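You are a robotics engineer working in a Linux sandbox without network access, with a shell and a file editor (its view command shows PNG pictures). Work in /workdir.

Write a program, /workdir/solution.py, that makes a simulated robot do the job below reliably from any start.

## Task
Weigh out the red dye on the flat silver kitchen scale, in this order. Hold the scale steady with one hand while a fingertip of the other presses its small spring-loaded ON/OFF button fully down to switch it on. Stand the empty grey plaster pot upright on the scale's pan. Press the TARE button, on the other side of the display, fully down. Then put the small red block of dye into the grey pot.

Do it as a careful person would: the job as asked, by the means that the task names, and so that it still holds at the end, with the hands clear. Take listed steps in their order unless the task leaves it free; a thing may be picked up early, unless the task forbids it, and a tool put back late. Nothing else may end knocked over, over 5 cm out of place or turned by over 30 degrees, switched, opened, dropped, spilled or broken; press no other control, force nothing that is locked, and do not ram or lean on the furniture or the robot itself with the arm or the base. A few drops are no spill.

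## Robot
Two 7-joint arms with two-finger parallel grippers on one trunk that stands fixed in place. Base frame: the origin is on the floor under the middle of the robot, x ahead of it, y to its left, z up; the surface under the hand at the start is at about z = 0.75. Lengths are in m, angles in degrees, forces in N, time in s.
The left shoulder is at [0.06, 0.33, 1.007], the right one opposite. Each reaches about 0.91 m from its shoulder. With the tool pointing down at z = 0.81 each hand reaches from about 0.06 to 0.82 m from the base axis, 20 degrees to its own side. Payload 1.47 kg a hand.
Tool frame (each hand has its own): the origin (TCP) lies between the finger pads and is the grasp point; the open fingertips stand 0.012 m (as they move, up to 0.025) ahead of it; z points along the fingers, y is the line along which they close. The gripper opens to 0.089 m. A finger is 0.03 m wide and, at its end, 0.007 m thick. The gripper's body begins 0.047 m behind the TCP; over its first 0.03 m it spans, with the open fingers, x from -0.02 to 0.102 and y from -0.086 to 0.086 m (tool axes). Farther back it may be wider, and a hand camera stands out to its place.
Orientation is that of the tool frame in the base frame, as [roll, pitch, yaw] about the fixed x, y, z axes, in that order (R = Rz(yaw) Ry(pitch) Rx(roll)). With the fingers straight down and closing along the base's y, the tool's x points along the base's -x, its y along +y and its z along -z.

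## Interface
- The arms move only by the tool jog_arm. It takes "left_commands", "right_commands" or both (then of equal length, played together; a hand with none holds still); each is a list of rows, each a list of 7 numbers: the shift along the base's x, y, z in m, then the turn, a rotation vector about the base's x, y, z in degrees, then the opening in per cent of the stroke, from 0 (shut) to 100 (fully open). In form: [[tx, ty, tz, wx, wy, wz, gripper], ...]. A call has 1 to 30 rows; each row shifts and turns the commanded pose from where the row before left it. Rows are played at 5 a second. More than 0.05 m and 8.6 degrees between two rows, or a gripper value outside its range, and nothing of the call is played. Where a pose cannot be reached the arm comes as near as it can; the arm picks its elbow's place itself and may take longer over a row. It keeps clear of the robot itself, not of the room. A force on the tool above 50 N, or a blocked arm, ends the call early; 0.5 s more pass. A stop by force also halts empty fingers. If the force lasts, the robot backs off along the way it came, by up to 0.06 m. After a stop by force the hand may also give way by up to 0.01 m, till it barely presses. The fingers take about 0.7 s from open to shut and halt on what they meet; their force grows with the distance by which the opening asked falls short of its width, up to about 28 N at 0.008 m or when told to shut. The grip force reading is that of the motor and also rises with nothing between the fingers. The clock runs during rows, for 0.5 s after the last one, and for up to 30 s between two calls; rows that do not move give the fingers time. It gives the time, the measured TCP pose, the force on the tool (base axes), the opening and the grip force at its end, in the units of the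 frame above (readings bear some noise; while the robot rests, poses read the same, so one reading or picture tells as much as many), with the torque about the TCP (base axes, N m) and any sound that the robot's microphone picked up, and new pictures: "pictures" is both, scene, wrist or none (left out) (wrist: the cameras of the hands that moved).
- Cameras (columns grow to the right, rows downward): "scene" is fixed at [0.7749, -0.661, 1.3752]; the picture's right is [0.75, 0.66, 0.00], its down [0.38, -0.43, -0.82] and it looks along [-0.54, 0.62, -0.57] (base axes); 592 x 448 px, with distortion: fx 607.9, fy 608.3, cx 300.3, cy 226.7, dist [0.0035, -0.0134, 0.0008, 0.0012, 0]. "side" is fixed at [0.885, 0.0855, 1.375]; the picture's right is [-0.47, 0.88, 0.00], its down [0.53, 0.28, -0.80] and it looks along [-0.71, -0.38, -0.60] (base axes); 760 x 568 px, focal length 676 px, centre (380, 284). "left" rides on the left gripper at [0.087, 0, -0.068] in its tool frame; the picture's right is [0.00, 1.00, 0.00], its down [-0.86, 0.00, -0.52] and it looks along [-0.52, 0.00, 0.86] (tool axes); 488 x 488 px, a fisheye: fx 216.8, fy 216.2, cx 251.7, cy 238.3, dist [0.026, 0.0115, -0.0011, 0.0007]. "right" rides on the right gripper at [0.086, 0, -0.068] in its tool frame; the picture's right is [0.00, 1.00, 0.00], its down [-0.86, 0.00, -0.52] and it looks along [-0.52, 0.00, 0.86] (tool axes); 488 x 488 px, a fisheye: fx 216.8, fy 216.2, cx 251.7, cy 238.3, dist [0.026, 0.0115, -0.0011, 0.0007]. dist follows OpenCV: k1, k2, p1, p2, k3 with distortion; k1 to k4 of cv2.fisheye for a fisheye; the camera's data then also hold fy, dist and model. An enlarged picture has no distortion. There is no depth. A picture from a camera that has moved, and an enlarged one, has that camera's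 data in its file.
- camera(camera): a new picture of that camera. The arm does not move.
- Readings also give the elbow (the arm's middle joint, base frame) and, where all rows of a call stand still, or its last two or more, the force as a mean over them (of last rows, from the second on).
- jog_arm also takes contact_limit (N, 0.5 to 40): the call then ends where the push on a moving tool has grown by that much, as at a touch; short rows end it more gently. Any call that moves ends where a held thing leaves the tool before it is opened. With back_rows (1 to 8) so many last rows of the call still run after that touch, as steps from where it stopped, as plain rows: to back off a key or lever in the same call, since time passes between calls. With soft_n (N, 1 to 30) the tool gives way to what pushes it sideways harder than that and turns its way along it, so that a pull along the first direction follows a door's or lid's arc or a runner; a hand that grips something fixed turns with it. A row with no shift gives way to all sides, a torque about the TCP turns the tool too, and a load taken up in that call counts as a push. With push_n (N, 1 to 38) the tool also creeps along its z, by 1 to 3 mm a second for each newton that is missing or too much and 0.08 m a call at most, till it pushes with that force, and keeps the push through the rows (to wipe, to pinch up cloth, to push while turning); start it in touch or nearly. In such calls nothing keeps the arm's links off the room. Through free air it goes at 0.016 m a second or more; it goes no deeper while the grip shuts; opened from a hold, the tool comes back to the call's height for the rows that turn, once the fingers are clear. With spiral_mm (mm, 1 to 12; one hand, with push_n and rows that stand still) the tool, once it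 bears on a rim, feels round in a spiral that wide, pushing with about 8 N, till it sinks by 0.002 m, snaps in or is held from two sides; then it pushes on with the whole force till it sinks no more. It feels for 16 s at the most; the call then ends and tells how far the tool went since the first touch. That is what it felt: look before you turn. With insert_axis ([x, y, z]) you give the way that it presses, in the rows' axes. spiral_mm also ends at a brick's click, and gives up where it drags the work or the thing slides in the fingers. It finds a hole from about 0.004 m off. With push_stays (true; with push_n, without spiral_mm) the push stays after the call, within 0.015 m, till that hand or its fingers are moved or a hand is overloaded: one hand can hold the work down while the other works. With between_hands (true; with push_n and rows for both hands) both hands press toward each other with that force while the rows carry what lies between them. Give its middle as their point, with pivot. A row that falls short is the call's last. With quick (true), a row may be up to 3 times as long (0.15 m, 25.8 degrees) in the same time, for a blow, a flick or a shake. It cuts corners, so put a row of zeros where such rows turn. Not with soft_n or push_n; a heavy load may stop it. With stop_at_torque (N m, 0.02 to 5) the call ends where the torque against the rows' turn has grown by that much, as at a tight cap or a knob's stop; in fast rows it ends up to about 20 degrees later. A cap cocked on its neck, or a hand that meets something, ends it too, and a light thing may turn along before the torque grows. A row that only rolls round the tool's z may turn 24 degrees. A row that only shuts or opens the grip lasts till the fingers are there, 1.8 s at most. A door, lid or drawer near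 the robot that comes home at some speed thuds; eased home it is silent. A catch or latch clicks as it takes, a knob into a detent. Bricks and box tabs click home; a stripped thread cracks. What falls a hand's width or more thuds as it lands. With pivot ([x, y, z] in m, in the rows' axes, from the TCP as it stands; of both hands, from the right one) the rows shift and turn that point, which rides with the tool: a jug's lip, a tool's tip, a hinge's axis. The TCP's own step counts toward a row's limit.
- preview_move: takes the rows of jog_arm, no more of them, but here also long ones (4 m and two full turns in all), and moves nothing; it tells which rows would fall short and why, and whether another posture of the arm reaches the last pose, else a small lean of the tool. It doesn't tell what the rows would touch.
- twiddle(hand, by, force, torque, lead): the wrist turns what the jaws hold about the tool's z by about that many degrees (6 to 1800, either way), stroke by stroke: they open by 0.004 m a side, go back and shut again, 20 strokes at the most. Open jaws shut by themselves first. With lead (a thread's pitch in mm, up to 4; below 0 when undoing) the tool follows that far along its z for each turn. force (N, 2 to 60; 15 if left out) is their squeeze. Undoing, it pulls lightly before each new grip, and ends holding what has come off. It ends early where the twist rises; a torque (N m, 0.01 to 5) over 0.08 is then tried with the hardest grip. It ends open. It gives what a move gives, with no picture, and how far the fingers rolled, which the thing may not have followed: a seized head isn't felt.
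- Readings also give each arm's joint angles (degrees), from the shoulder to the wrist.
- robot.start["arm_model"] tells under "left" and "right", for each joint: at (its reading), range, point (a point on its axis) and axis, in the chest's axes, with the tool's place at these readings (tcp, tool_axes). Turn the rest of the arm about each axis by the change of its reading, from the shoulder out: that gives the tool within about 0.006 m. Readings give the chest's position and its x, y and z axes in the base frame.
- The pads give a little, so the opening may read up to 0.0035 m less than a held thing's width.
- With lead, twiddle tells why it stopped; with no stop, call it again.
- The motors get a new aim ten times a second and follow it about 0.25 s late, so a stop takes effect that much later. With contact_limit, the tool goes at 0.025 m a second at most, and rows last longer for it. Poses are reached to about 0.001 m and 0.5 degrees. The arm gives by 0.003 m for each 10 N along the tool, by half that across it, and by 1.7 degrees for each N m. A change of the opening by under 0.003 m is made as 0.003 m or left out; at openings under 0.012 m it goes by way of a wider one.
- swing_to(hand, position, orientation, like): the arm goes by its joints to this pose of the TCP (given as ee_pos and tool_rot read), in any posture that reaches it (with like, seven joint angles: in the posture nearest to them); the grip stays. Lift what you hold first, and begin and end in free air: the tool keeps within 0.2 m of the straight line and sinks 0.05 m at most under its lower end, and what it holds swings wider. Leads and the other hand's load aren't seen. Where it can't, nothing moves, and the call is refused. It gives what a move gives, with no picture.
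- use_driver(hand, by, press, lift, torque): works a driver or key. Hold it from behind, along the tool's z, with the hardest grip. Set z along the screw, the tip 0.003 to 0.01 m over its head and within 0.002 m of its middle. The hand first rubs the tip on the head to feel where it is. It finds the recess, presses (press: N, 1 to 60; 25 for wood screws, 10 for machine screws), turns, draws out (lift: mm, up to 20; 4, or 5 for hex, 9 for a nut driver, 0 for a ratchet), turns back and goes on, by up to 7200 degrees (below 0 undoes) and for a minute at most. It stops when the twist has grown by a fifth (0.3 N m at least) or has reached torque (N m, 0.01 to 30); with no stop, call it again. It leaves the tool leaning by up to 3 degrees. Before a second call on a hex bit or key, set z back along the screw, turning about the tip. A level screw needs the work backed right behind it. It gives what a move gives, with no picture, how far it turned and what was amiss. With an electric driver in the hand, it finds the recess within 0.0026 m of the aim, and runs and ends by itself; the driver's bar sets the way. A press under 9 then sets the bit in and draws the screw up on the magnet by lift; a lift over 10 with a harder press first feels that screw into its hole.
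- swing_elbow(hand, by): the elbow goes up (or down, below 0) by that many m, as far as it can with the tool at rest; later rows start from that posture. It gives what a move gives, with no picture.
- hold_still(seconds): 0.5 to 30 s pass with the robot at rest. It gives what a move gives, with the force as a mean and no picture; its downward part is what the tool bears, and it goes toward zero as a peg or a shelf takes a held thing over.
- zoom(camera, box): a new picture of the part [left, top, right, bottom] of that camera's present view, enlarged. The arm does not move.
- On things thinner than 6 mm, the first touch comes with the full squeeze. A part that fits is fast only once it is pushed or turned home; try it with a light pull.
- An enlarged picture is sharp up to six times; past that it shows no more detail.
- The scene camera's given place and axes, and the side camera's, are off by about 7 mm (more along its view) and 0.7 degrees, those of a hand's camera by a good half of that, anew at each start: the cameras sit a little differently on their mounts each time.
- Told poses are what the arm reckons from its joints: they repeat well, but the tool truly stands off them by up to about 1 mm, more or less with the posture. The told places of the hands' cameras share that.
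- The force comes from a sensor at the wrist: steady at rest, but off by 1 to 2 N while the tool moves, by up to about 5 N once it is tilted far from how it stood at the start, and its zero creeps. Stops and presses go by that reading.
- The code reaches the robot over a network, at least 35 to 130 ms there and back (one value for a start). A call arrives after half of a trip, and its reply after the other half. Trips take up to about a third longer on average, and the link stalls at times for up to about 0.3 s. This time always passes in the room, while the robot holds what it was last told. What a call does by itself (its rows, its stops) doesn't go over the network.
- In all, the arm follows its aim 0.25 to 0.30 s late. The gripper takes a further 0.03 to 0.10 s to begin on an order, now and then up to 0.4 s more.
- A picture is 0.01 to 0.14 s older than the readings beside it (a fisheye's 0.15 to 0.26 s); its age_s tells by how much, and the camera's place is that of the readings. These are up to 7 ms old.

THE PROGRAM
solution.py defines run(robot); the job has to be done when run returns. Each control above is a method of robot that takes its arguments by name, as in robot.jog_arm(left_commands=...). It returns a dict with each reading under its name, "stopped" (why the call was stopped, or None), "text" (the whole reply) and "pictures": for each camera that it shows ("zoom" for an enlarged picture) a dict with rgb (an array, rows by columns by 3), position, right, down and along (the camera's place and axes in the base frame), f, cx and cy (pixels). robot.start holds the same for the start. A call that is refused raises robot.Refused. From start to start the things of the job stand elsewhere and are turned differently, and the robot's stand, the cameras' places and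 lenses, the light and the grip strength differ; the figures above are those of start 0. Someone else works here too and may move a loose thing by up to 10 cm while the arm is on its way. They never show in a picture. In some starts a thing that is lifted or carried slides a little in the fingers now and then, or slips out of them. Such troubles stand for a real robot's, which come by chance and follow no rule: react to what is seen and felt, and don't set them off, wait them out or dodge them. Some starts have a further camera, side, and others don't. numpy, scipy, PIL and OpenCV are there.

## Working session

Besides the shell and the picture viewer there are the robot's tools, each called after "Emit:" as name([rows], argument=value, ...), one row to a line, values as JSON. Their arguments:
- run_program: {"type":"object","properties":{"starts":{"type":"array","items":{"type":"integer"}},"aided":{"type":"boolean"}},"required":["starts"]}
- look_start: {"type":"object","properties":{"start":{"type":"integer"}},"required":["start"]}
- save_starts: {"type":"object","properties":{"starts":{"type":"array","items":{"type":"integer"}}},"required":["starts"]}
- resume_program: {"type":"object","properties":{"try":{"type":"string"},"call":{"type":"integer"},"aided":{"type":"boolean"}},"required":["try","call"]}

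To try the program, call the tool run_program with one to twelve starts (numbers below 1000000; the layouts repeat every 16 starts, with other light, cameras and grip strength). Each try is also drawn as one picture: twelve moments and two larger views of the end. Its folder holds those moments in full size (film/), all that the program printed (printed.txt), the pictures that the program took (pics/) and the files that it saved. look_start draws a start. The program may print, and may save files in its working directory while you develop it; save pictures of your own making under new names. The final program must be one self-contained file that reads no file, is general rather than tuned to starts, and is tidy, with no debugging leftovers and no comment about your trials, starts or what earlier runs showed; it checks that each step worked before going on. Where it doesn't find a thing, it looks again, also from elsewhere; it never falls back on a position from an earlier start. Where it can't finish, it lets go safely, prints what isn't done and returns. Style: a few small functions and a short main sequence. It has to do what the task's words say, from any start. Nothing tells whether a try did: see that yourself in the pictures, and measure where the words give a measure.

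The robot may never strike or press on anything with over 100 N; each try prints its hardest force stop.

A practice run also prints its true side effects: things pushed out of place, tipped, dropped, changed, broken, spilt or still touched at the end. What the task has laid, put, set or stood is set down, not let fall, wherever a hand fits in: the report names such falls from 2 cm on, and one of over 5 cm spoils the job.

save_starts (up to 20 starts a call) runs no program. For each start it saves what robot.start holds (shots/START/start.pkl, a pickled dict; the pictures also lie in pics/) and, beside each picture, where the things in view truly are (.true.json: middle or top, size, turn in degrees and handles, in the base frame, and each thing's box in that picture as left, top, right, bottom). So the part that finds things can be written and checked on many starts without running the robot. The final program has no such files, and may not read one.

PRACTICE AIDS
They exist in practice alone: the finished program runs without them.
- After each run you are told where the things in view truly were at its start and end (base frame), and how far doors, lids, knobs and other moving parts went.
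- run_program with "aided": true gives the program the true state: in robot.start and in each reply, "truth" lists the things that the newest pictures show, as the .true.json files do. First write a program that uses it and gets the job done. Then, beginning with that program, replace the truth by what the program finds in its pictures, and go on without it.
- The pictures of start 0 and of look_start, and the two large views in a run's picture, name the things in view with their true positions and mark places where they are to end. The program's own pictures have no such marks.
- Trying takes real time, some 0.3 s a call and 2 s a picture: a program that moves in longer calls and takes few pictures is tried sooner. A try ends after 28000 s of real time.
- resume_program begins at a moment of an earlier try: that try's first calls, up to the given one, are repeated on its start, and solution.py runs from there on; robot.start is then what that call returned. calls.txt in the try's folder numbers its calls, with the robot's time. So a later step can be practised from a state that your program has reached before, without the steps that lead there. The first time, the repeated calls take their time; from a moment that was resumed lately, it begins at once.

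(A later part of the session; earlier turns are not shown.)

```bash
cd /workdir/dev; ls; cat build.sh; wc -l p*.py debug.py; cat p0_head.py; cat p6_job.py
```

```text
a.png
b.png
build.sh
common.py
debug.py
ed.py
exlib.py
kin.py
m_left0.png
m_left1.png
m_right0.png
m_right1.png
m_scene0.png
m_scene1.png
m_side0.png
m_side1.png
mont.py
overlay.py
p0_head.py
p1_arm.py
p2_vis.py
p3_find.py
p4_rig.py
p5_plan.py
p6_job.py
probe.py
sol.py
t0.py
t1.py
t10.py
t11.py
t12.py
t13.py
t2.py
t3.py
t4.py
t5.py
t6.py
t7.py
t8.py
t9.py
tviews.py
v1.py
#!/bin/bash
cd /workdir/dev; cat p[0-9]_*.py > sol.py
if [ "$1" = final ]; then cp sol.py ../solution.py; else cat sol.py debug.py > ../solution.py; fi
   69 p0_head.py
  105 p1_arm.py
  129 p2_vis.py
  133 p3_find.py
  193 p4_rig.py
  223 p5_plan.py
  210 p6_job.py
   27 probe.py
   77 debug.py
 1166 total
"""Weigh out the red dye: switch the scale on, stand the pot on it, tare, add the block."""
from dataclasses import dataclass, replace

import cv2
import numpy as np
from scipy import fft, ndimage
from scipy.spatial import KDTree
from scipy.spatial.transform import Rotation

HANDS = {"left": 1, "right": -1}      # each hand and the sign of y on its side
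UP = np.array([0.0, 0.0, 1.0])

# Sizes in m. In the scale's own frame the display lies toward -y.
TABLE = 0.75
CLUTTER_HEIGHT = 0.235                # allowed for upright things such as bottles and spikes
SCALE_HALF, SCALE_HEIGHT = (0.085, 0.0975), 0.018
DISPLAY, DISPLAY_HALF = (0.0, -0.0745), (0.027, 0.0105)
POWER, TARE, BUTTON_HALF, BUTTON_HEIGHT = (-0.049, -0.0745), (0.049, -0.0745), (0.0125, 0.01), 0.002
PAN = (0.0, 0.012)
BACK_EDGE, BACK_DROP, BACK_SLOPE = 0.088, 0.004, 0.22      # the housing behind the pan
POT_RADIUS, POT_WALL, POT_HEIGHT, POT_FLOOR = 0.046, 0.009, 0.054, 0.008
BLOCK = (0.035, 0.028, 0.016)
FOOTPRINTS = {"scale": (SCALE_HALF, 0.015), "pot": ((POT_RADIUS, POT_RADIUS), POT_RADIUS),
              "block": ((BLOCK[0] / 2, BLOCK[1] / 2), 0.0)}
STROKE, FINGERTIP, TIP_HALF = 0.089, 0.0245, (0.013, 0.006)
HOVER, TRAVEL_Z = 0.07, TABLE + CLUTTER_HEIGHT + 0.085
TOUCH_N, HOLD_N, PRESS_N = 4, 7, 11
CREEP = 0.005                         # m/s, just before a touch
ATTEMPTS = 4


class Stuck(Exception):
    """The job cannot go on."""


class NoWay(Stuck):
    """No move keeps clear of what is known of the table."""


def turn(degrees):
    """Rotation matrices about the vertical."""
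    return Rotation.from_rotvec(np.multiply.outer(np.radians(degrees), UP)).as_matrix()


def ramp(values, zero, one):
    return np.clip((values - zero) / (one - zero), 0, 1)


def box_distance(u, v, half, corner=0.0):
    """Signed distance to the outline of a rounded box."""
    du, dv = np.abs(u) - half[0] + corner, np.abs(v) - half[1] + corner
    return np.hypot(np.maximum(du, 0), np.maximum(dv, 0)) + np.minimum(np.maximum(du, dv), 0) - corner


@dataclass
class Thing:
    """A thing as seen: the middle of its top, its turn and how well it matched."""
    top: np.ndarray
    yaw: float = 0.0
    score: float = 0.0

    def at(self, spot, lift=0.0):
        return self.top + turn(self.yaw) @ [spot[0], spot[1], lift]

    def local(self, points):
        offset = (points - self.top) @ turn(self.yaw)
        return offset[..., 0], offset[..., 1]


# ---------------------------------------------------------------- the job

def come_above(bench, reach):
    rig = bench.rig
    rig.grip(reach.hand, reach.opening)
    rig.swing(reach.hand, reach.postures[5])
    if not rig.glide(reach.hand, [(reach.tcp + HOVER * UP, reach.rot)]):
        raise Stuck(f"the {reach.hand} arm met something on its way down")


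def carried_along(pose, before, after, name):
    """The pose moved as the thing has, or None if that is more than a small correction."""
    period = 180 if name == "block" else 360
    angle = (after.yaw - before.yaw + period / 2) % period - period / 2
    if np.linalg.norm((after.top - before.top)[:2]) > 0.015 or abs(angle) > 10:
        return None
    return after.top + turn(angle) @ (pose[0] - before.top), turn(angle) @ pose[1]


def aim(bench, reach, name, before):
    """Hover over the planned pose and look: the corrected pose, or None if the thing has moved."""
    come_above(bench, reach)
    if not bench.look_again(name, reach.hand):
        return None
    return carried_along((reach.tcp, reach.rot), before, bench.things[name], name)


def touch(rig, hand, pose, force):
    """Come down on the pose, slowly at the end, until the force is felt; tells whether it was felt there."""
    tcp, rot = pose
    rig.glide(hand, [(tcp + 0.05 * UP, rot)], 0.08)
    return not rig.feel(hand, tcp + 0.005 * UP) and rig.feel(hand, tcp - 0.01 * UP, CREEP, force)


def press(rig, hand, pose):
    """Press a button fully down and let it go; tells whether it clicked and took the full push."""
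    clicked = touch(rig, hand, pose, PRESS_N) and "click" in str(rig.state.get("heard"))
    rig.withdraw(hand)
    return clicked


def display_agrees(bench, hand, expected, otherwise):
    """Whether some camera reads the display as expected; otherwise stands unless two read it wrong."""
    wrong = 0
    for width in bench.display_readings(hand):
        if expected(width):
            return True
        wrong += 1
    return otherwise and wrong < 2


def switch_on(bench):
    rig, scale = bench.rig, bench.things["scale"]
    for hand in HANDS:
        rig.park(hand)
    hold, finger = plan_hold_and_press(bench, POWER)
    pose, clicked = aim(bench, hold, "scale", scale), None
    if pose and touch(rig, hold.hand, pose, TOUCH_N) and rig.hold_down(hold.hand):
        come_above(bench, finger)
        bench.locate("scale", [rig.view(finger.hand)], near=True)
        pose = carried_along((finger.tcp, finger.rot), scale, bench.things["scale"], "scale")
        if pose and rig.bears_down(hold.hand):
            clicked = press(rig, finger.hand, pose)
        rig.park(finger.hand)
    rig.withdraw(hold.hand)
    return clicked is not None and display_agrees(bench, hold.hand, lambda width: width > 0.015, clicked)


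def tare(bench):
    rig = bench.rig
    finger = plan_press(bench, TARE)
    rig.park(other(finger.hand))
    pose = aim(bench, finger, "scale", bench.things["scale"])
    if not pose:
        return False
    clicked = press(rig, finger.hand, pose)
    return display_agrees(bench, finger.hand, lambda width: 0.015 < width < 0.03, clicked)


def pick_up(bench, load):
    """Grasp the load; gives the hand that holds it, or None."""
    rig = bench.rig
    grasp = plan_pick(bench, load)
    hand = grasp.hand
    rig.park(other(hand))
    pose = aim(bench, grasp, load.name, bench.things[load.name])
    if not pose:
        return None
    rig.glide(hand, [(pose[0] + 0.05 * UP, pose[1])], 0.08)
    rig.feel(hand, pose[0])
    if rig.pose(hand)[0][2] - pose[0][2] < 0.006 and load.is_there(rig.view(hand), bench.things[load.name]):
        rig.grip(hand, 0.0)
        if rig.holds(hand):
            return hand
        rig.grip(hand, grasp.opening)
    rig.withdraw(hand)
    bench.look_again(load.name, hand)
    return None


def carry_over(bench, hand, load, foot):
    """Bring the load above its goal; gives the pose that sets it down, or None if the goal has
    moved or the load has slipped out."""
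    rig, goal = bench.rig, bench.things[load.goal]
    *way, down = best([plan_carry(bench, hand, rig.joints(hand), load, foot)]).poses
    arrived = rig.glide(hand, way[:1], 0.05) and rig.glide(hand, way[1:], 0.1)
    if not rig.holds(hand):
        return None
    if not arrived:
        raise Stuck(f"the {load.name} met something on its way")
    if not bench.locate(load.goal, [rig.view(hand)], near=True):
        bench.locate(load.goal, [rig.view(camera) for camera in rig.cameras], near=True)
    pose = carried_along(down, goal, bench.things[load.goal], load.goal)
    if pose:
        rig.glide(hand, [(np.r_[pose[0][:2], way[-1][0][2]], pose[1])], 0.05)
    return pose if rig.holds(hand) else None


def lower(rig, hand, tcp):
    """Go down until the load bears on something; tells whether that is about where it should."""
    if not rig.feel(hand, tcp + 0.015 * UP, 0.015):
        rig.feel(hand, tcp - 0.01 * UP, CREEP)
    return rig.pose(hand)[0][2] - tcp[2] < 0.025


def let_go(rig, hand, slack):
    if rig.holds(hand):
        rig.grip(hand, rig.width(hand) + slack)
    rig.rise(hand, 0.05)
    rig.withdraw(hand)


def transfer(bench, load):
    """Pick the load up and set it down at its goal, unless it slips out; gives the hand that had it."""
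    rig, hand = bench.rig, pick_up(bench, load)
    if not hand:
        return None
    foot = foot_in_hand(bench, load, *rig.pose(hand))
    for _ in range(ATTEMPTS):
        pose = carry_over(bench, hand, load, foot)
        if (pose and lower(rig, hand, pose[0])) or not rig.holds(hand):
            tcp, rot = rig.pose(hand)
            bench.things[load.name] = Thing(tcp + rot @ foot + load.height * UP)
            let_go(rig, hand, load.slack)
            return hand
    raise Stuck(f"the {load.name} cannot be set down")


def stand_pot(bench):
    hand = transfer(bench, POT_LOAD)
    if not hand:
        return False
    bench.look_again("scale", hand)
    bench.look_again("pot", hand)
    return np.linalg.norm((bench.things["pot"].top - bench.things["scale"].at(PAN))[:2]) < 0.018


def add_dye(bench):
    hand = transfer(bench, BLOCK_LOAD)
    if not hand:
        return False
    bench.look_again("pot", hand)
    if red_inside(bench.rig.view(hand), bench.things["pot"]) > 0.25 * BLOCK[0] * BLOCK[1]:
        return True
    bench.look_again("block", hand)
    return False


STEPS = [("switch the scale on", switch_on), ("stand the pot on the pan", stand_pot),
         ("press TARE", tare), ("put the dye into the pot", add_dye)]


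def persist(bench, step):
    """Repeat a step until its own check passes."""
    looked_closer = False
    for _ in range(2 * ATTEMPTS):
        try:
            if step(bench):
                return
        except NoWay:
            if looked_closer:
                raise
            hands_clear(bench.rig)
            bench.look_closer()
            looked_closer = True
        for hand in HANDS:
            bench.rig.withdraw(hand)
    raise Stuck("it failed every time")


def hands_clear(rig):
    """Set down whatever is still held and take both hands away."""
    for hand in sorted(HANDS, key=lambda name: -rig.pose(name)[0][2]):
        if rig.holds(hand):
            tcp, rot = rig.pose(hand)
            set_down(rig, hand, (np.r_[tcp[:2], TABLE + FINGERTIP + 0.008], rot), 0.012)
        rig.park(hand)


def run(robot):
    rig = Rig(robot)
    bench, steps = Bench(rig), list(STEPS)
    try:
        bench.survey(list(FOOTPRINTS), [rig.view(*shot) for shot in robot.start["pictures"].items()])
        while steps:
            persist(bench, steps[0][1])
            steps.pop(0)
    except (Stuck, robot.Refused) as trouble:
        print(f"Not done: {', '.join(name for name, _ in steps)} ({trouble}).")
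    hands_clear(rig)
```

```bash
cd /workdir/dev; cat p4_rig.py; cat p5_plan.py
```

```text
# ---------------------------------------------------------------- driving the robot

class Rig:
    """The robot's controls together with its latest readings."""

    def __init__(self, robot):
        self.robot, self.state = robot, robot.start
        self.cameras = list(robot.start["pictures"])
        self.arms = {hand: Arm(robot.start, hand) for hand in HANDS}
        self.openings = {hand: self.width(hand) for hand in HANDS}
        self.parks = {hand: self.lookout(hand, (0.42, 0.45 * side)) for hand, side in HANDS.items()}
        self.camera_errors, self.table_tones = {}, {}
        for camera, picture in robot.start["pictures"].items():
            view = self.view(camera, picture)
            self.table_tones[camera] = view.table_tone()
            if camera in HANDS:
                self.camera_errors[camera] = camera_error(view, *self.pose(camera), self.width(camera))

    def pose(self, hand):
        rot = Rotation.from_euler("xyz", self.state[hand + "_tool_rot"], degrees=True)
        return np.array(self.state[hand + "_ee_pos"]), rot.as_matrix()

    def joints(self, hand):
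        return np.radians(self.state[hand + "_joint angles"])

    def width(self, hand):
        return self.state[hand + "_gripper_width"]

    def holds(self, hand):
        return self.openings[hand] == 0 and self.width(hand) > 0.003

    def lookout(self, hand, spot):
        """A posture high above the spot, with the hand's camera on its outer side."""
        arm = self.arms[hand]
        tcp = arm.overhead(np.r_[spot, 0]) + 0.05 * UP
        return arm.solve(tcp[None], pointing_down([70 * arm.side]))[0][0]

    def view(self, camera, picture=None):
        picture = dict(picture or self.robot.camera(camera=camera)["pictures"][camera])
        if camera in self.camera_errors:
            picture["position"] = picture["position"] + self.pose(camera)[1] @ self.camera_errors[camera]
        spheres = []
        for hand in HANDS.keys() - {camera}:
            centres, radii = self.arms[hand].spheres(self.joints(hand)[None], self.width(hand))
            spheres += zip(centres[0], radii)
        return View(picture, spheres, self.table_tones.get(camera, 0.0))

    def close_up(self, camera, point, radius):
        """An enlarged view of what lies round the point, or None if that is hidden."""
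        view = self.view(camera)
        if view.read(view.valid, point[None, None]).min() < 0.99:
            return None
        pixels = view.pixels(level_grid(point, (radius, radius), radius)).reshape(-1, 2)
        box = np.clip([pixels.min(0), pixels.max(0)], 0, view.valid.shape[::-1]).astype(int)
        return self.view(camera, self.robot.zoom(camera=camera, box=box.ravel().tolist())["pictures"]["zoom"])

    def jog(self, hand, steps, **options):
        """Play rows with the opening last asked for; tells whether they ran to their end."""
        percent = min(100.0, 100 * self.openings[hand] / STROKE)
        for first in range(0, len(steps), 30):
            rows = [[*map(float, step), percent] for step in steps[first:first + 30]]
            self.state = self.robot.jog_arm(**{hand + "_commands": rows}, **options)
            if self.state["stopped"]:
                return False
        return True

    def glide(self, hand, poses, speed=0.15, **options):
        """Go straight from pose to pose (place, axes)."""
        steps, start = [], self.pose(hand)
        for end in poses:
            step = np.r_[end[0] - start[0], Rotation.from_matrix(end[1] @ start[1].T).as_rotvec(degrees=True)]
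            count = int(max(np.linalg.norm(step[:3]) * 5 / speed, np.linalg.norm(step[3:]) / 7)) + 1
            steps += [step / count] * count
            start = end
        return self.jog(hand, steps, **options)

    def feel(self, hand, tcp, speed=0.025, force=TOUCH_N):
        """Go toward tcp; tells whether a push of that force stopped the hand on its way."""
        return not self.glide(hand, [(tcp, self.pose(hand)[1])], speed, contact_limit=force)

    def hold_down(self, hand):
        """From a light touch, push along the fingers and keep pushing; tells whether the push is felt."""
        self.jog(hand, np.zeros((8, 6)), push_n=HOLD_N, push_stays=True)
        return self.bears_down(hand)

    def bears_down(self, hand):
        return self.state[hand + "_ft_force"][2] > HOLD_N / 2

    def grip(self, hand, opening):
        if opening != self.openings[hand]:
            self.openings[hand] = opening
            self.jog(hand, np.zeros((2, 6)))

    def swing(self, hand, q):
        if np.abs(q - self.joints(hand)).max() < 0.03:
            return
        tcp, rot, _, _ = self.arms[hand].forward(q[None])
        angles = Rotation.from_matrix(rot[0]).as_euler("xyz", degrees=True)
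        self.state = self.robot.swing_to(hand=hand, position=tcp[0].tolist(), orientation=angles.tolist(),
                                         like=np.degrees(q).tolist())
        if self.state["stopped"]:
            raise Stuck(f"the {hand} arm was stopped on its way")

    def rise(self, hand, height, speed=0.08):
        tcp, rot = self.pose(hand)
        return self.glide(hand, [(tcp + height * UP, rot)], speed)

    def withdraw(self, hand):
        """Go straight up clear of the low things, and on to travelling height."""
        tcp, rot = self.pose(hand)
        if tcp[2] < TRAVEL_Z - 0.01:
            clear = tcp + max(0, TABLE + 0.13 - tcp[2]) * UP
            self.glide(hand, [(clear, rot), (self.arms[hand].overhead(tcp), rot)])

    def park(self, hand):
        self.withdraw(hand)
        self.swing(hand, self.parks[hand])


def other(hand):
    return "left" if hand == "right" else "right"


class Bench:
    """What is known of the table: the things of the job and the clutter round them."""
    MIDDLE, HALF = np.array([0.48, 0.0, TABLE]), (0.33, 0.55)
    SURE = {"scale": 0.45, "pot": 0.55, "block": 0.35}

    def __init__(self, rig):
        self.rig, self.things, self.clutter = rig, {}, Clutter()

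    def locate(self, name, views, near=False):
        """Look for a thing all over the table, or near its last place; tells whether it is found."""
        area = (self.things[name].top, (0.14, 0.14)) if near else (self.MIDDLE, self.HALF)
        if name == "scale":
            found = find_scale(views, *area, self.things[name].yaw if near else None)
        else:
            found = {"pot": find_pot, "block": find_block}[name](views, *area, self.things["scale"])
        if found.score > self.SURE[name]:
            self.things[name] = found
        return found.score > self.SURE[name]

    def views_above(self, spot):
        """Pictures from both hands, held to either side of the spot and then parked."""
        views = []
        for hand, side in HANDS.items():
            self.rig.swing(hand, self.rig.lookout(hand, np.add(spot, (0, 0.14 * side))))
            views.append(self.rig.view(hand))
            self.rig.park(hand)
        return views

    def survey(self, names, views=()):
        """Find the things and map the clutter, looking from more places until all are found."""
        for hand in HANDS:
            self.rig.park(hand)
        views = [*views, *map(self.rig.view, self.rig.cameras)]
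        middle = self.things["scale"].top if self.locate("scale", views) else self.MIDDLE
        for offset in ((0.1, 0), (-0.05, -0.15), (0, 0.15)):
            views += self.views_above(middle[:2] + offset)
            missing = next((name for name in names if not self.locate(name, views)), None)
            if not missing:
                self.clutter.carve(views, self.things)
                return
        raise Stuck(f"the {missing} is nowhere to be seen")

    def look_closer(self):
        """Look down on each thing, to clear the map of clutter that was only unseen space."""
        for hand in HANDS:
            self.rig.park(hand)
        spots = [thing.top[:2] for thing in self.things.values()]
        self.clutter.carve([view for spot in spots for view in self.views_above(spot)], self.things)

    def look_again(self, name, hand):
        """Find a thing anew. Tells whether the hand saw it from where it is; if not, it has left."""
        if self.locate(name, [self.rig.view(hand)], near=True):
            return True
        self.rig.withdraw(hand)
        if not self.locate(name, [self.rig.view(camera) for camera in self.rig.cameras]):
            self.survey([name])
        return False

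    def display_readings(self, hand):
        """The width of the figures as each camera that can read them sees it, the hand's first."""
        scale = self.things["scale"]
        for camera in sorted(self.rig.cameras, key=lambda name: (name != hand, name in HANDS)):
            view = self.rig.close_up(camera, scale.at(DISPLAY), 0.09)
            if view:
                fit = match([view], SCALE_SHAPE, scale.top, (0.025, 0.025), 0.001, scale.yaw + np.arange(-2, 3))
                width = digits_width(view, fit) if fit.score > 0.35 else None
                if width is not None:
                    yield width


# ---------------------------------------------------------------- planning

WORST_COST = 20


def squeeze(gaps, wanted):
    """The cost of each candidate's smallest gap: none at the wanted one, 10 where it closes."""
    return 10 * np.maximum(0, 1 - gaps.reshape(len(gaps), -1).min(1) / wanted) ** 2


def crowding(centres, radii, others, other_radii):
    """The cost of each candidate's spheres coming near a set of other spheres."""
    gaps = np.full(centres.shape[:-1], np.inf)
    for radius in np.unique(other_radii):
        distances = KDTree(others[..., other_radii == radius, :].reshape(-1, 3)).query(centres, distance_upper_bound=0.22)[0]
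        gaps = np.minimum(gaps, distances - radius - radii)
    return squeeze(gaps, 0.04)


def path_cost(bench, hand, postures, opening, handled, held=None):
    """How tight each run of postures is. The fingers may come near the handled things."""
    rig = bench.rig
    arm, flat = rig.arms[hand], postures.reshape(-1, 7)
    centres, radii = arm.spheres(flat, opening)
    centres = centres.reshape(*postures.shape[:2], -1, 3)
    cost = squeeze(bench.clutter.distance(centres) - radii, 0.04)
    for name in bench.things.keys() - {held}:
        thing = bench.things[name]
        beside = box_distance(*thing.local(centres), *FOOTPRINTS[name])
        gaps = np.hypot(np.maximum(beside, 0), np.maximum(centres[..., 2] - thing.top[2], 0)) - radii
        cost += squeeze(gaps[..., 2 * len(FINGER_SPHERES) * (name in handled):], 0.008)
    cost += crowding(centres, radii, *rig.arms[other(hand)].spheres(rig.parks[other(hand)][None], STROKE))
    hand_end = 2 * len(FINGER_SPHERES) + len(HAND_SPHERES)
    from_column = np.linalg.norm((centres - arm.points[0])[..., :hand_end, :2], axis=-1) - radii[:hand_end]
    cost += squeeze(from_column - 0.08, 0.04)
    slack = np.degrees(np.minimum(postures - arm.low, arm.high - postures)) - (6, 6, 6, 0, 6, 6, 6)
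    stretch = np.linalg.norm(centres[:, :, hand_end] - arm.points[0], axis=-1)
    return cost + squeeze(slack, 16) + squeeze(0.646 - stretch, 0.02)


@dataclass
class Reach:
    """A way for a hand to come down to a pose: its postures from there back to where it is now."""
    hand: str
    tcp: np.ndarray
    rot: np.ndarray
    opening: float
    postures: np.ndarray
    cost: float


def reaches(bench, hand, tcps, rots, opening, handled, costs=0.0):
    """The workable ways to these poses, best first."""
    arm, found = bench.rig.arms[hand], []
    for swivel in np.radians([0, -35, 35]):
        q, solved = arm.solve(tcps, rots, swivel)
        down, reached = arm.trace(q, [tcps + HOVER * UP, arm.overhead(tcps)], [rots, rots])
        over = np.linspace(down[:, -1], bench.rig.joints(hand), 6, endpoint=False, axis=1)
        postures = np.concatenate([down[:, [0, 4, 5, 6, 7]], over], 1)
        lean = np.degrees(np.arccos(np.clip(-rots[:, 2, 2], -1, 1)))
        far = ramp(np.linalg.norm((tcps - arm.points[0])[:, :2], axis=1), 0.45, 0.7)
        cost = (costs + path_cost(bench, hand, postures, opening, handled) + (lean / 20) ** 2 + far ** 2
                + 0.5 * swivel ** 2 + 0.03 * np.abs(q - bench.rig.joints(hand))[:, 6])
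        found += [Reach(hand, tcps[i], rots[i], opening, postures[i], cost[i])
                  for i in np.flatnonzero(solved & reached & (cost < WORST_COST))]
    return sorted(found, key=lambda reach: reach.cost)


def combinations(*choices):
    return [grid.ravel() for grid in np.meshgrid(*choices)]


def fingertip_reaches(bench, hand, spots, lift, slope=0.0):
    """Ways to touch one of these spots of the scale, which may slope down backward, with shut fingers.
    The hand leans only about an edge of its fingertip, since a mere corner does not bottom a button."""
    scale = bench.things["scale"]
    leans = np.array([(0, 0, 0)] + [(0, angle, 0) for angle in (-24, -16, -8, 8, 16, 24)]
                     + [(angle, 0, 0) for angle in (-22, -12, 12, 22)])
    spot, lean, yaw = combinations(range(len(spots)), range(len(leans)), range(0, 360, 20))
    rots = pointing_down(yaw) @ Rotation.from_rotvec(leans[lean], degrees=True).as_matrix()
    normals = turn(scale.yaw) @ (0, slope, 1) @ rots
    touching = np.c_[np.clip(-normals[:, :2] / 0.05, -1, 1) * TIP_HALF, np.full(len(rots), FINGERTIP)]
    targets = np.array([scale.at(each, lift) for each in spots])[spot]
    tcps = targets - (rots @ touching[..., None])[..., 0]
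    return reaches(bench, hand, tcps, rots, 0.0, ["scale"], np.abs(leans[lean, 0]) / 15)


def plan_press(bench, button):
    return best(reach for hand in HANDS for reach in fingertip_reaches(bench, hand, [button], BUTTON_HEIGHT))


def plan_hold_and_press(bench, button):
    """A hold on the scale's housing and a press on the button that leave each other room."""
    arms, scale = bench.rig.arms, bench.things["scale"]
    spots = [(x, BACK_EDGE) for x in (-0.055, 0, 0.055)]
    pair, least = None, WORST_COST
    for hand in sorted(HANDS, key=lambda name: HANDS[name] * (scale.at(spots[1]) - scale.at(button))[1]):
        holds = fingertip_reaches(bench, other(hand), spots, -BACK_DROP, BACK_SLOPE)
        if not holds:
            continue
        hold_costs = np.array([hold.cost for hold in holds])
        centres, radii = arms[other(hand)].spheres(np.array([hold.postures[0] for hold in holds]), 0)
        for press in fingertip_reaches(bench, hand, [button], BUTTON_HEIGHT)[:150]:
            costs = press.cost + hold_costs[press.cost + hold_costs < least - 0.1]
            if not len(costs):
                break
            costs += crowding(centres[:len(costs)], radii, *arms[hand].spheres(press.postures, 0))
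            if costs.min() < least:
                pair, least = (holds[costs.argmin()], press), costs.min()
    if not pair:
        raise NoWay("there is no room for both hands at the scale")
    return pair


def best(options):
    options = [option for option in options if option.cost < WORST_COST]
    if not options:
        raise NoWay("no clear way leads there")
    return min(options, key=lambda option: option.cost)


def pot_grasps(bench, hand):
    """The pot is wider than the jaws open, so they pinch its wall."""
    yaw, side, pitch = combinations(range(0, 360, 20), (-1, 1), (0, -12, 12, -24, 24))
    rots = pointing_down(yaw, pitch)
    wall = bench.things["pot"].top + rots[:, :, 1] * side[:, None] * (POT_RADIUS - POT_WALL / 2 - 0.001)
    return reaches(bench, hand, wall - 0.017 * UP - 0.01 * rots[:, :, 2], rots, 0.036, ["pot"])


def block_grasps(bench, hand):
    """Across the block's short side, which leaves the fingers more room in the pot, or else its long one."""
    block = bench.things["block"]
    yaw, pitch = combinations((0, 90, 180, 270), (0, -8, 8, -15, 15, -22, 22))
    rots = pointing_down(block.yaw + yaw, pitch)
    tips = block.top + np.outer(0.004 - BLOCK[2] + TIP_HALF[0] * np.abs(rots[:, 2, 0]), UP)
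    handled = ["block"] + ["scale"] * (block.top[2] > TABLE + BLOCK[2] + SCALE_HEIGHT / 2).item()
    return reaches(bench, hand, tips - FINGERTIP * rots[:, :, 2], rots, 0.052, handled, 6.0 * (yaw % 180 > 0))


def pot_routes(bench, foot):
    """Ways for the pot's foot to the pan, with their costs: low, and if possible not over a button."""
    scale = bench.things["scale"]
    end = scale.at(PAN, 0.028)
    start = np.r_[foot[:2], end[2]]
    for via in ((start + end) / 2, scale.at((-0.135, -0.055), 0.028), scale.at((0.135, -0.055), 0.028)):
        line = np.r_[np.linspace(start, via, 20), np.linspace(via, end, 20)]
        gap = min(np.linalg.norm((line - scale.at(button))[:, :2], axis=1).min() for button in (POWER, TARE))
        detour = np.linalg.norm(np.diff(line, axis=0), axis=1).sum() - np.linalg.norm(end - start)
        yield np.array([start, via, end, scale.at(PAN)]), 3 * detour + ramp(gap, 0.06, 0.045)


def block_routes(bench, foot):
    """The way for the block's foot into the pot: low until it has to pass over the rim."""
    rim = bench.things["pot"].top
    away = (foot - rim) * (1 - UP)
    near = rim + away * min(1, 0.1 / (np.linalg.norm(away) + 1e-6))
    low = max(foot[2], TABLE + SCALE_HEIGHT + 0.025)
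    yield np.array([np.r_[foot[:2], low], np.r_[near[:2], low], near + 0.025 * UP, rim + 0.025 * UP,
                    rim - (POT_HEIGHT - POT_FLOOR) * UP]), 0.0


@dataclass
class Load:
    """A thing to carry to a goal."""
    name: str
    goal: str
    height: float
    radius: float
    grasps: object
    routes: object
    is_there: object      # tells from a close view whether it lies between the fingers
    upright: bool         # whether the hand had better stand upright at the goal
    slack: float          # how much wider the fingers open to let go


POT_LOAD = Load("pot", "scale", POT_HEIGHT, 0.05, pot_grasps, pot_routes, pot_is_there, False, 0.02)
BLOCK_LOAD = Load("block", "pot", BLOCK[2], 0.022, block_grasps, block_routes, block_is_there, True, 0.008)


@dataclass
class Carry:
    """Tool poses that take a held thing to its goal; at the last one it is set down."""
    poses: list
    cost: float


def plan_carry(bench, hand, q, load, foot):
    """The best carry from posture q of a load whose foot is at this point of the tool frame."""
    arm, options = bench.rig.arms[hand], []
    tcp, rot = (part[0] for part in arm.forward(q[None])[:2])
    yaw, pitch = np.degrees([np.arctan2(rot[1, 0], rot[0, 0]), np.arcsin(rot[2, 0])])
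    swing, righting = combinations(range(-150, 151, 25), (0, 0.5, 1) if load.upright else (0,))
    for route, route_cost in load.routes(bench, tcp + rot @ foot):
        gone = np.r_[0, np.linalg.norm(np.diff(route[:, :2], axis=0), axis=1).cumsum() + 1e-6]
        rots = [pointing_down(yaw + part * swing, pitch * (1 - part * righting)) for part in gone / gone[-1]]
        tcps = [point - axes @ foot for point, axes in zip(route, rots)]
        postures, reached = arm.trace(np.tile(q, (len(swing), 1)), tcps + [tcps[-2], arm.overhead(tcps[-1])],
                                      rots + 2 * rots[-1:])
        line = np.linspace(route[:-1], route[1:], 10) + load.height / 2 * UP
        cost = (route_cost + path_cost(bench, hand, postures, 0.03, FOOTPRINTS, load.name) + 100 * ~reached
                + squeeze(bench.clutter.distance(line)[None] - load.radius, 0.02) + (swing / 150) ** 2
                + load.upright * (pitch * (1 - righting) / 8) ** 2)
        i = cost.argmin()
        options.append(Carry([(place[i], axes[i]) for place, axes in zip(tcps, rots)], cost[i]))
    return min(options, key=lambda carry: carry.cost)


def foot_in_hand(bench, load, tcp, rot):
    return (bench.things[load.name].top - load.height * UP - tcp) @ rot


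def plan_pick(bench, load):
    """The grasp, of either hand, that is best together with the carry that follows it."""
    options = []
    for grasp in sorted((g for hand in HANDS for g in load.grasps(bench, hand)), key=lambda g: g.cost)[:150]:
        if options and grasp.cost > min(option.cost for option in options) - 0.8:
            break
        foot = foot_in_hand(bench, load, grasp.tcp, grasp.rot)
        carry = plan_carry(bench, grasp.hand, grasp.postures[0], load, foot)
        options.append(replace(grasp, cost=grasp.cost + carry.cost))
    return best(options)
```

```bash
cd /workdir/dev; cat p1_arm.py p2_vis.py; cat debug.py; cat ed.py
```

```text
# ---------------------------------------------------------------- arm model

# Spheres that cover the robot: the hand's in the tool frame as x, y, z, radius; a finger's as
# offset from its pad, z, radius; the forearm's as way back from the wrist, way outward, radius.
HAND_SPHERES = [(0, 0.032, -0.07, 0.028), (0, -0.032, -0.07, 0.028), (0, 0, -0.075, 0.03),
                (0, 0.02, -0.115, 0.039), (0, -0.02, -0.115, 0.039), (-0.04, 0, -0.087, 0.03),
                (0.062, 0, -0.1, 0.014), (0.094, 0, -0.078, 0.021), (0, 0.045, -0.16, 0.014),
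                (0, -0.045, -0.16, 0.014), (0, 0, -0.16, 0.042), (0, 0, -0.19, 0.042),
                (0, 0, -0.22, 0.042), (0, 0, -0.25, 0.046)]
FINGER_SPHERES = [(0.003, 0.008, 0.014), (0.008, -0.012, 0.016), (0.013, -0.036, 0.022)]
FOREARM_SPHERES = [(0, 0, 0.044), (0, 0.062, 0.044), (0.05, 0.058, 0.039), (0.1, 0.045, 0.038),
                   (0.15, 0.015, 0.044), (0.2, 0, 0.047), (0.26, 0, 0.052)]


def pointing_down(yaw, pitch=0.0):
    """Tool axes with the fingers down, the tool's x toward yaw and a lean about its y."""
    lean = Rotation.from_rotvec(np.multiply.outer(np.radians(pitch), (0, 1, 0))).as_matrix()
    return turn(yaw) @ np.diag([1.0, -1.0, -1.0]) @ lean


def between(start, end, part):
    """The pose (place, axes) that lies this part of the way from start to end."""
    whole = Rotation.from_matrix(end[1] @ np.swapaxes(start[1], -1, -2)).as_rotvec()
    return start[0] + part * (end[0] - start[0]), Rotation.from_rotvec(part * whole).as_matrix() @ start[1]


class Arm:
    """Kinematics and shape of one arm, for many postures (rows of joint angles) at once."""

    def __init__(self, start, hand):
        model, chest = start["arm_model"][hand], np.array(start["chest axes"])
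        self.side = HANDS[hand]
        self.home = np.radians(model["at"])
        self.low, self.high = np.radians(model["range"]).T
        self.points = np.array(model["point"]) @ chest + start["chest position"]
        self.axes = np.array(model["axis"]) @ chest
        self.axes /= np.linalg.norm(self.axes, axis=1, keepdims=True)
        self.tcp = np.array(model["tcp"]) @ chest + start["chest position"]
        self.tool = Rotation.from_matrix((np.array(model["tool_axes"]) @ chest).T).as_matrix()

    def forward(self, q):
        """The tool's place and axes, and a point and the axis of every joint."""
        rot, shift, points, axes = np.tile(np.eye(3), (len(q), 1, 1)), 0.0, [], []
        for point, axis, angle in zip(self.points, self.axes, (q - self.home).T):
            points.append(rot @ point + shift)
            axes.append(rot @ axis)
            rot = rot @ Rotation.from_rotvec(np.outer(angle, axis)).as_matrix()
            shift = points[-1] - rot @ point
        return rot @ self.tcp + shift, rot @ self.tool, np.stack(points, 1), np.stack(axes, 1)

    def follow(self, q, tcp, rot, rounds=4, free=1):
        """The postures nearest to q that give the tool these poses, and whether they get there."""
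        for _ in range(rounds):
            at, held, points, axes = self.forward(q)
            error = np.c_[tcp - at, 0.15 * np.cross(held, rot, axis=1).sum(2)]
            rates = np.dstack([np.cross(axes, at[:, None] - points), 0.3 * axes]) * np.reshape(free, (-1, 1))
            damped = rates.transpose(0, 2, 1) @ rates + 1e-4 * np.eye(6)
            step = (rates @ np.linalg.solve(damped, error[..., None]))[..., 0]
            q = q + step / np.maximum(1, 2 * np.abs(step).max(1, keepdims=True))
        return q, np.linalg.norm(error, axis=1) < 0.003

    def solve(self, tcp, rot, swivel=0.0):
        """Elbow-up postures for these poses, with the upper arm rolled by swivel."""
        q = np.tile(np.radians([0.0, 10, 0, 110, 0, 60, 0]), (len(tcp), 1))
        out = tcp - self.points[0]
        q[:, 2] = swivel
        q[:, 0] = self.axes[0, 2] * np.arctan2(out[:, 1], out[:, 0]) - swivel
        _, held, _, axes = self.forward(q)
        q[:, 6] = np.arctan2((np.cross(held[..., 0], rot[..., 0]) * axes[:, 6]).sum(1),
                             (held[..., 0] * rot[..., 0]).sum(1))
        q, reached = self.follow(q, tcp, rot, 10, np.arange(7) != 2)
        q[:, 6] = (q[:, 6] + np.pi) % (2 * np.pi) - np.pi
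        return q, reached

    def trace(self, q, tcps, rots):
        """The postures passed from q on straight ways through the poses, and whether all are reached."""
        postures, reached = [q], True
        start = self.forward(q)[:2]
        for end in zip(tcps, rots):
            for part in (0.25, 0.5, 0.75, 1):
                q, there = self.follow(q, *between(start, end, part))
                postures.append(q)
                reached = reached & there
            start = end
        return np.stack(postures, 1), reached

    def overhead(self, tcp):
        """The point at travelling height, and in easy reach, nearest above tcp."""
        out = (tcp - self.points[0]) * (1 - UP)
        distance = np.linalg.norm(out, axis=-1, keepdims=True)
        return self.points[0] * (1 - UP) + out * np.clip(distance, 0.3, 0.56) / distance + TRAVEL_Z * UP

    def spheres(self, q, width):
        """Centres (per posture) and radii of spheres that cover the arm, fingers first."""
        tcp, rot, points, axes = self.forward(q)
        fingers = [(0, s * (width / 2 + y), z, r) for y, z, r in FINGER_SPHERES for s in (1, -1)]
        hand, forearm = np.array(fingers + HAND_SPHERES), np.array(FOREARM_SPHERES)
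        back, outward = self.side * axes[:, 4:5], self.side * axes[:, 5:6]
        centres = [tcp[:, None] + hand[:, :3] @ rot.transpose(0, 2, 1),
                   points[:, 5:6] + forearm[:, :1] * back + forearm[:, 1:2] * outward,
                   points[:, 3:4], (points[:, :1] + points[:, 2:3]) / 2,
                   points[:, :1] - np.outer([0, 0.09, 0.16, 0.23], UP)]
        return np.concatenate(centres, 1), np.r_[hand[:, 3], forearm[:, 2], [0.09] * 3, [0.06] * 3]


# ---------------------------------------------------------------- seeing

def level_grid(centre, half, step, yaw=0.0):
    """Points of a level patch round centre; columns run along its x and rows along its y."""
    u, v = np.meshgrid(*(step * np.arange(-round(h / step), round(h / step) + 1) for h in half))
    return centre + np.stack([u, v, 0 * u], -1) @ turn(yaw).T


class View:
    """A picture that can be read at points of the base frame, with the robot masked out.
    Its tones are brightness, green over red and blue over green, as logarithms less the table's."""

    def __init__(self, picture, spheres, table_tone):
        self.camera = picture
        self.rgb = cv2.GaussianBlur(picture["rgb"].astype(np.float32), (0, 0), 0.6)
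        red, green, blue = np.log(self.rgb + 10).transpose(2, 0, 1)
        self.tones = np.dstack([green, green - red, blue - green]) - table_tone
        self.valid = np.ones(self.rgb.shape[:2], np.float32)
        if picture.get("model") == "fisheye":
            rows, columns = np.indices(self.valid.shape)
            down, right = (rows - picture["cy"]) / picture["f"], (columns - picture["cx"]) / picture["f"]
            self.valid[(down > 0.5) | (np.hypot(down, right) > 1.12)] = 0
        ball = Rotation.create_group("I").apply([0.2, 0.4, 0.9])
        for centre, radius in spheres:
            if (centre - picture["position"]) @ picture["along"] > 1.3 * radius:
                outline = self.pixels(centre + 1.3 * radius * ball).astype(np.int32)
                cv2.fillConvexPoly(self.valid, cv2.convexHull(outline), 0)

    def table_tone(self):
        """The usual tone of the light pixels at the table's level in front of the robot."""
        grid = level_grid(np.array([0.55, 0, TABLE]), (0.35, 0.5), 0.005)
        samples = self.read(self.tones, grid)[self.read(self.valid, grid) > 0.99]
        if not len(samples):
            samples = self.tones.reshape(-1, 3)
        return np.median(samples[samples[:, 0] > np.percentile(samples[:, 0], 85) - 0.3], 0)

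    def pixels(self, points):
        camera, k = self.camera, self.camera.get("dist")
        x, y, z = ((points - camera["position"]) @ camera[axis] for axis in ("right", "down", "along"))
        if camera.get("model") == "fisheye":
            r = np.hypot(x, y) + 1e-9
            t = np.arctan2(r, z)
            gain = t * np.polyval([*k[::-1], 1], t * t) / r
            a, b = x * gain, y * gain
        else:
            a, b = x / np.maximum(z, 0.01), y / np.maximum(z, 0.01)
            if k is not None:
                r2 = np.minimum(a * a + b * b, 1.0)
                gain = np.polyval([k[4], k[1], k[0], 1], r2) + 2 * (k[2] * b + k[3] * a)
                a, b = a * gain + k[3] * r2, b * gain + k[2] * r2
        return np.stack([camera["f"] * a + camera["cx"], camera.get("fy", camera["f"]) * b + camera["cy"]], -1)

    def read(self, image, grid):
        return cv2.remap(image, self.pixels(grid).astype(np.float32), None, cv2.INTER_LINEAR)

    def likeness(self, paint, grid):
        return paint(*self.read(self.tones, grid).transpose(2, 0, 1))


def edge_directions(image, floor):
    """Each pixel's edge direction as a vector at twice its angle, fading where edges are weak."""
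    dy, dx = np.gradient(np.atleast_3d(image), axis=(0, 1))
    xx, yy, xy = (cv2.GaussianBlur(p.mean(2), (0, 0), 0.7) for p in (dx * dx, dy * dy, dx * dy))
    return np.dstack([xx - yy, 2 * xy]) / (xx + yy + floor ** 2)[..., None]


def steel_paint(light, green, blue):
    return ramp(green - blue, 0.01, 0.05) * ramp(blue, -0.7, -0.5) * ramp(green, -0.55, -0.4)


def plaster_paint(light, green, blue):
    return (ramp(light, -0.15, -0.35) * ramp(light, -2.0, -1.5) * ramp(blue, -0.08, -0.02)
            * ramp(blue, 0.3, 0.2) * ramp(green, -0.3, -0.18))


def dye_paint(light, green, blue):
    return ramp(green, -0.25, -0.6) * ramp(blue - 0.3 * green, -0.15, -0.05)


@dataclass
class Shape:
    """A flat pattern: outlines as (middle, half sizes, corner radius, weight), and a function
    that tells how like a pixel is to the paint inside the first of them."""
    outlines: list
    paint: object

    def template(self, yaw, step):
        reach = np.hypot(*self.outlines[0][1]) + 0.008
        u, v = Thing(np.zeros(3), yaw).local(level_grid(np.zeros(3), (reach, reach), step))
        distances = [box_distance(u - at[0], v - at[1], half, corner) for at, half, corner, _ in self.outlines]
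        edges = 0
        for distance, (*_, weight) in zip(distances, self.outlines):
            band = np.exp(-(distance / step) ** 2)
            edges = edges + edge_directions(distance, 1e-6) * (weight * band / band.sum())[..., None]
        inside, around = distances[0] < 0, np.abs(distances[0] - 0.006) < 0.006
        return np.dstack([edges, inside / inside.sum() - 0.5 * around / around.sum()]).astype(np.float32)

    def features(self, view, grid):
        seen = cv2.erode(view.read(view.valid, grid), np.ones((5, 5)))
        edges = edge_directions(np.log(view.read(view.rgb, grid) + 20), 0.025)
        return np.dstack([edges, 0.5 * view.likeness(self.paint, grid)]) * seen[..., None], seen


SCALE_SHAPE = Shape([((0, 0), SCALE_HALF, 0.02, 0.5), (DISPLAY, DISPLAY_HALF, 0, 0.3),
                     (POWER, BUTTON_HALF, 0.002, 0.1), (TARE, BUTTON_HALF, 0.002, 0.1)], steel_paint)
POT_SHAPE = Shape([((0, 0), (r, r), r, 0.5) for r in (POT_RADIUS, POT_RADIUS - POT_WALL)], plaster_paint)


def score_maps(views, shape, centre, half, step, yaws):
    """For each yaw, how well the shape fits all the views at every point of a level patch."""
    templates = [shape.template(yaw, step) for yaw in yaws]
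    size = len(templates[0]) - 1
    grid = level_grid(centre, np.add(half, size / 2 * step), step)
    features, seen = (sum(part) for part in zip(*(shape.features(view, grid) for view in views)))
    features /= np.maximum(seen, max(1, len(views) / 2))[..., None]
    padded = [fft.next_fast_len(n) for n in seen.shape]
    spectrum = fft.rfft2(features, padded, (0, 1))
    maps = [fft.irfft2((spectrum * fft.rfft2(t, padded, (0, 1)).conj()).sum(2), padded) for t in templates]
    grid = grid[size // 2:-size // 2, size // 2:-size // 2]
    return np.array(maps)[:, :grid.shape[0], :grid.shape[1]], grid


def match(views, shape, centre, half, step, yaws):
    """The best fit of a shape at centre's height and within half of it."""
    scores, grid = score_maps(views, shape, centre, half, step, yaws)
    index, row, column = np.unravel_index(scores.argmax(), scores.shape)
    return Thing(grid[row, column], yaws[index], scores.max())




# ======== development logging (not part of the final program)
import pickle as _pk, time as _time, sys as _sys
np.set_printoptions(precision=4, suppress=True, linewidth=200)
_LOG = {"views": [], "truth": {}, "locate": []}
_NAMES = {"scale": "kitchen scale", "pot": "candle pot", "block": "block of candle dye"}
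class _Spy:
    def __init__(s, robot):
        s._r = robot; s.start = robot.start; s.Refused = robot.Refused; s._truth(robot.start)
    def _truth(s, r):
        for t in r.get("truth") or []: _LOG["truth"][t["name"]] = t
    def __getattr__(s, name):
        def call(**k):
            r = getattr(s._r, name)(**k); s._truth(r)
            if name in ("jog_arm", "swing_to"):
                h = k.get("hand") or ("left" if "left_commands" in k else "right")
                f = _sys._getframe(1); st = []
                while f and len(st) < 4: st.append(f.f_code.co_name); f = f.f_back
                st = [x for x in st if x not in ("jog", "w")]
                print("   ", r["time_s"], "<".join(st[:3]), h[0], r[h + "_ee_pos"], "F", r[h + "_ft_force"], "w", r[h + "_gripper_width"], np.round(r[h + "_joint angles"]).astype(int).tolist(),
                      ("HEARD " + str(r["heard"])) if "heard" in r else "", ("STOP " + r["stopped"][11:80]) if r["stopped"] else "",
                      ("otherF " + str(r[other(h) + "_ft_force"])) if "push_n" in k else "",
                      ("LIKE-OFF %.0f" % np.abs(np.subtract(k["like"], r[h + "_joint angles"])).max()) if "like" in k and np.abs(np.subtract(k["like"], r[h + "_joint angles"])).max() > 2 else "")
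            return r
        return call
def _wrap(owner, name, after):
    ns = owner if isinstance(owner, dict) else None
    f = ns[name] if ns else getattr(owner, name)
    def w(*a, **k):
        t = _time.process_time(); r = f(*a, **k); after(r, _time.process_time() - t, *a, **k); return r
    if ns: ns[name] = w
    else: setattr(owner, name, w)
def _view(v, dt, rig, camera, picture=None):
    v.idx = len(_LOG["views"]); v.name = camera
    p = dict(v.camera)
    if camera in rig.camera_errors: p["position"] = p["position"] - rig.pose(camera)[1] @ rig.camera_errors[camera]
    _LOG["views"].append(dict(camera=camera, picture=p, state={k: x for k, x in rig.state.items() if k not in ("pictures", "truth")}, truth=dict(_LOG["truth"])))
_wrap(Rig, "view", _view)
def _found(name):
    def after(r, dt, views, *a):
        t = _LOG["truth"].get(_NAMES[name]); e = ""
        if t: e = "err %s yaw %.0f" % (np.round(1000 * (r.top - [*t["centre"][:2], t["foot_top_z"][1]]), 1), (r.yaw - t["yaw"] + 90) % 180 - 90 if name == "block" else (r.yaw - t["yaw"] + 180) % 360 - 180 if name == "scale" else 0)
        _LOG["locate"].append((name, [v.idx for v in views], a[:2], r.top, r.yaw, r.score))
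        print("FOUND", name, [v.idx for v in views], r.top, "%.0f score %.2f" % (r.yaw, r.score), e, "(%.1fs)" % dt)
    return after
for _n in _NAMES: _wrap(globals(), "find_" + _n, _found(_n))
def _reach(r):
    return "%s cost %.2f lean %.0f tcp %s q %s" % (r.hand, r.cost, np.degrees(np.arccos(min(1, -r.rot[2, 2]))), r.tcp, np.degrees(r.postures[0]).round().astype(int).tolist())
_wrap(globals(), "plan_hold_and_press", lambda r, dt, *a: print("PLAN hold", _reach(r[0]), "\nPLAN press", _reach(r[1]), "(%.1fs)" % dt))
_wrap(globals(), "plan_press", lambda r, dt, *a: print("PLAN tare", _reach(r), "(%.1fs)" % dt))
_wrap(globals(), "plan_pick", lambda r, dt, b, l: print("PLAN pick", l.name, _reach(r), "(%.1fs)" % dt))
_wrap(globals(), "digits_width", lambda r, dt, v, s: print("DISPLAY", v.idx, v.name, r, "fit %.2f" % s.score))
_wrap(globals(), "red_inside", lambda r, dt, v, s: print("RED", v.idx, r))
_wrap(globals(), "camera_error", lambda r, dt, *a: print("CAMERR", r))
def _carve(r, dt, c, views, things):
    _LOG.setdefault("carve", []).append(([v.idx for v in views], {n: (t.top, t.yaw) for n, t in things.items()}, c.heights.copy())); print("CARVE (%.1fs)" % dt)
_wrap(Clutter, "carve", _carve)
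def _step(n, f):
    def g(b):
        r = f(b); print("STEP", n, r); return r
    return n, g
STEPS = [_step(*s) for s in STEPS]
_wrap(globals(), "pot_is_there", lambda r, dt, v, s: print("THERE pot", v.idx, r, "%.2f" % match([v], POT_SHAPE, s.top, (0.014, 0.014), 0.001, [0]).score))
_wrap(globals(), "block_is_there", lambda r, dt, v, s: print("THERE block", v.idx, r, "%.2f" % v.likeness(dye_paint, level_grid(s.top - BLOCK[2] / 2 * UP, FOOTPRINTS["block"][0], 0.001, s.yaw)).mean()))
POT_LOAD.is_there, BLOCK_LOAD.is_there = pot_is_there, block_is_there
_run = run
def run(robot):
    import io, contextlib
    out = io.StringIO()
    try:
        with contextlib.redirect_stdout(out): _run(_Spy(robot))
    finally:
        open("log.txt", "w").write(out.getvalue())
        print("\n".join(l[:150] for l in out.getvalue().split("\n") if l.startswith("Not done") or (l.startswith("STEP") and "True" not in l) or ("STOP" in l and "changed by as much" not in l)))
        _LOG["start"] = {k: v for k, v in robot.start.items()}
        _pk.dump(_LOG, open("log.pkl", "wb"))
def sub(f, a, b, n=1):
    s = open(f).read()
    assert s.count(a) >= 1, (f, a)
    assert n == 0 or s.count(a) == n, (f, a, s.count(a))
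    open(f, 'w').write(s.replace(a, b))
def cut(f, start, end, new):
    s = open(f).read(); i = s.index(start); j = s.index(end, i + 1) if end else len(s)
    open(f, 'w').write(s[:i] + new + s[j:])
```

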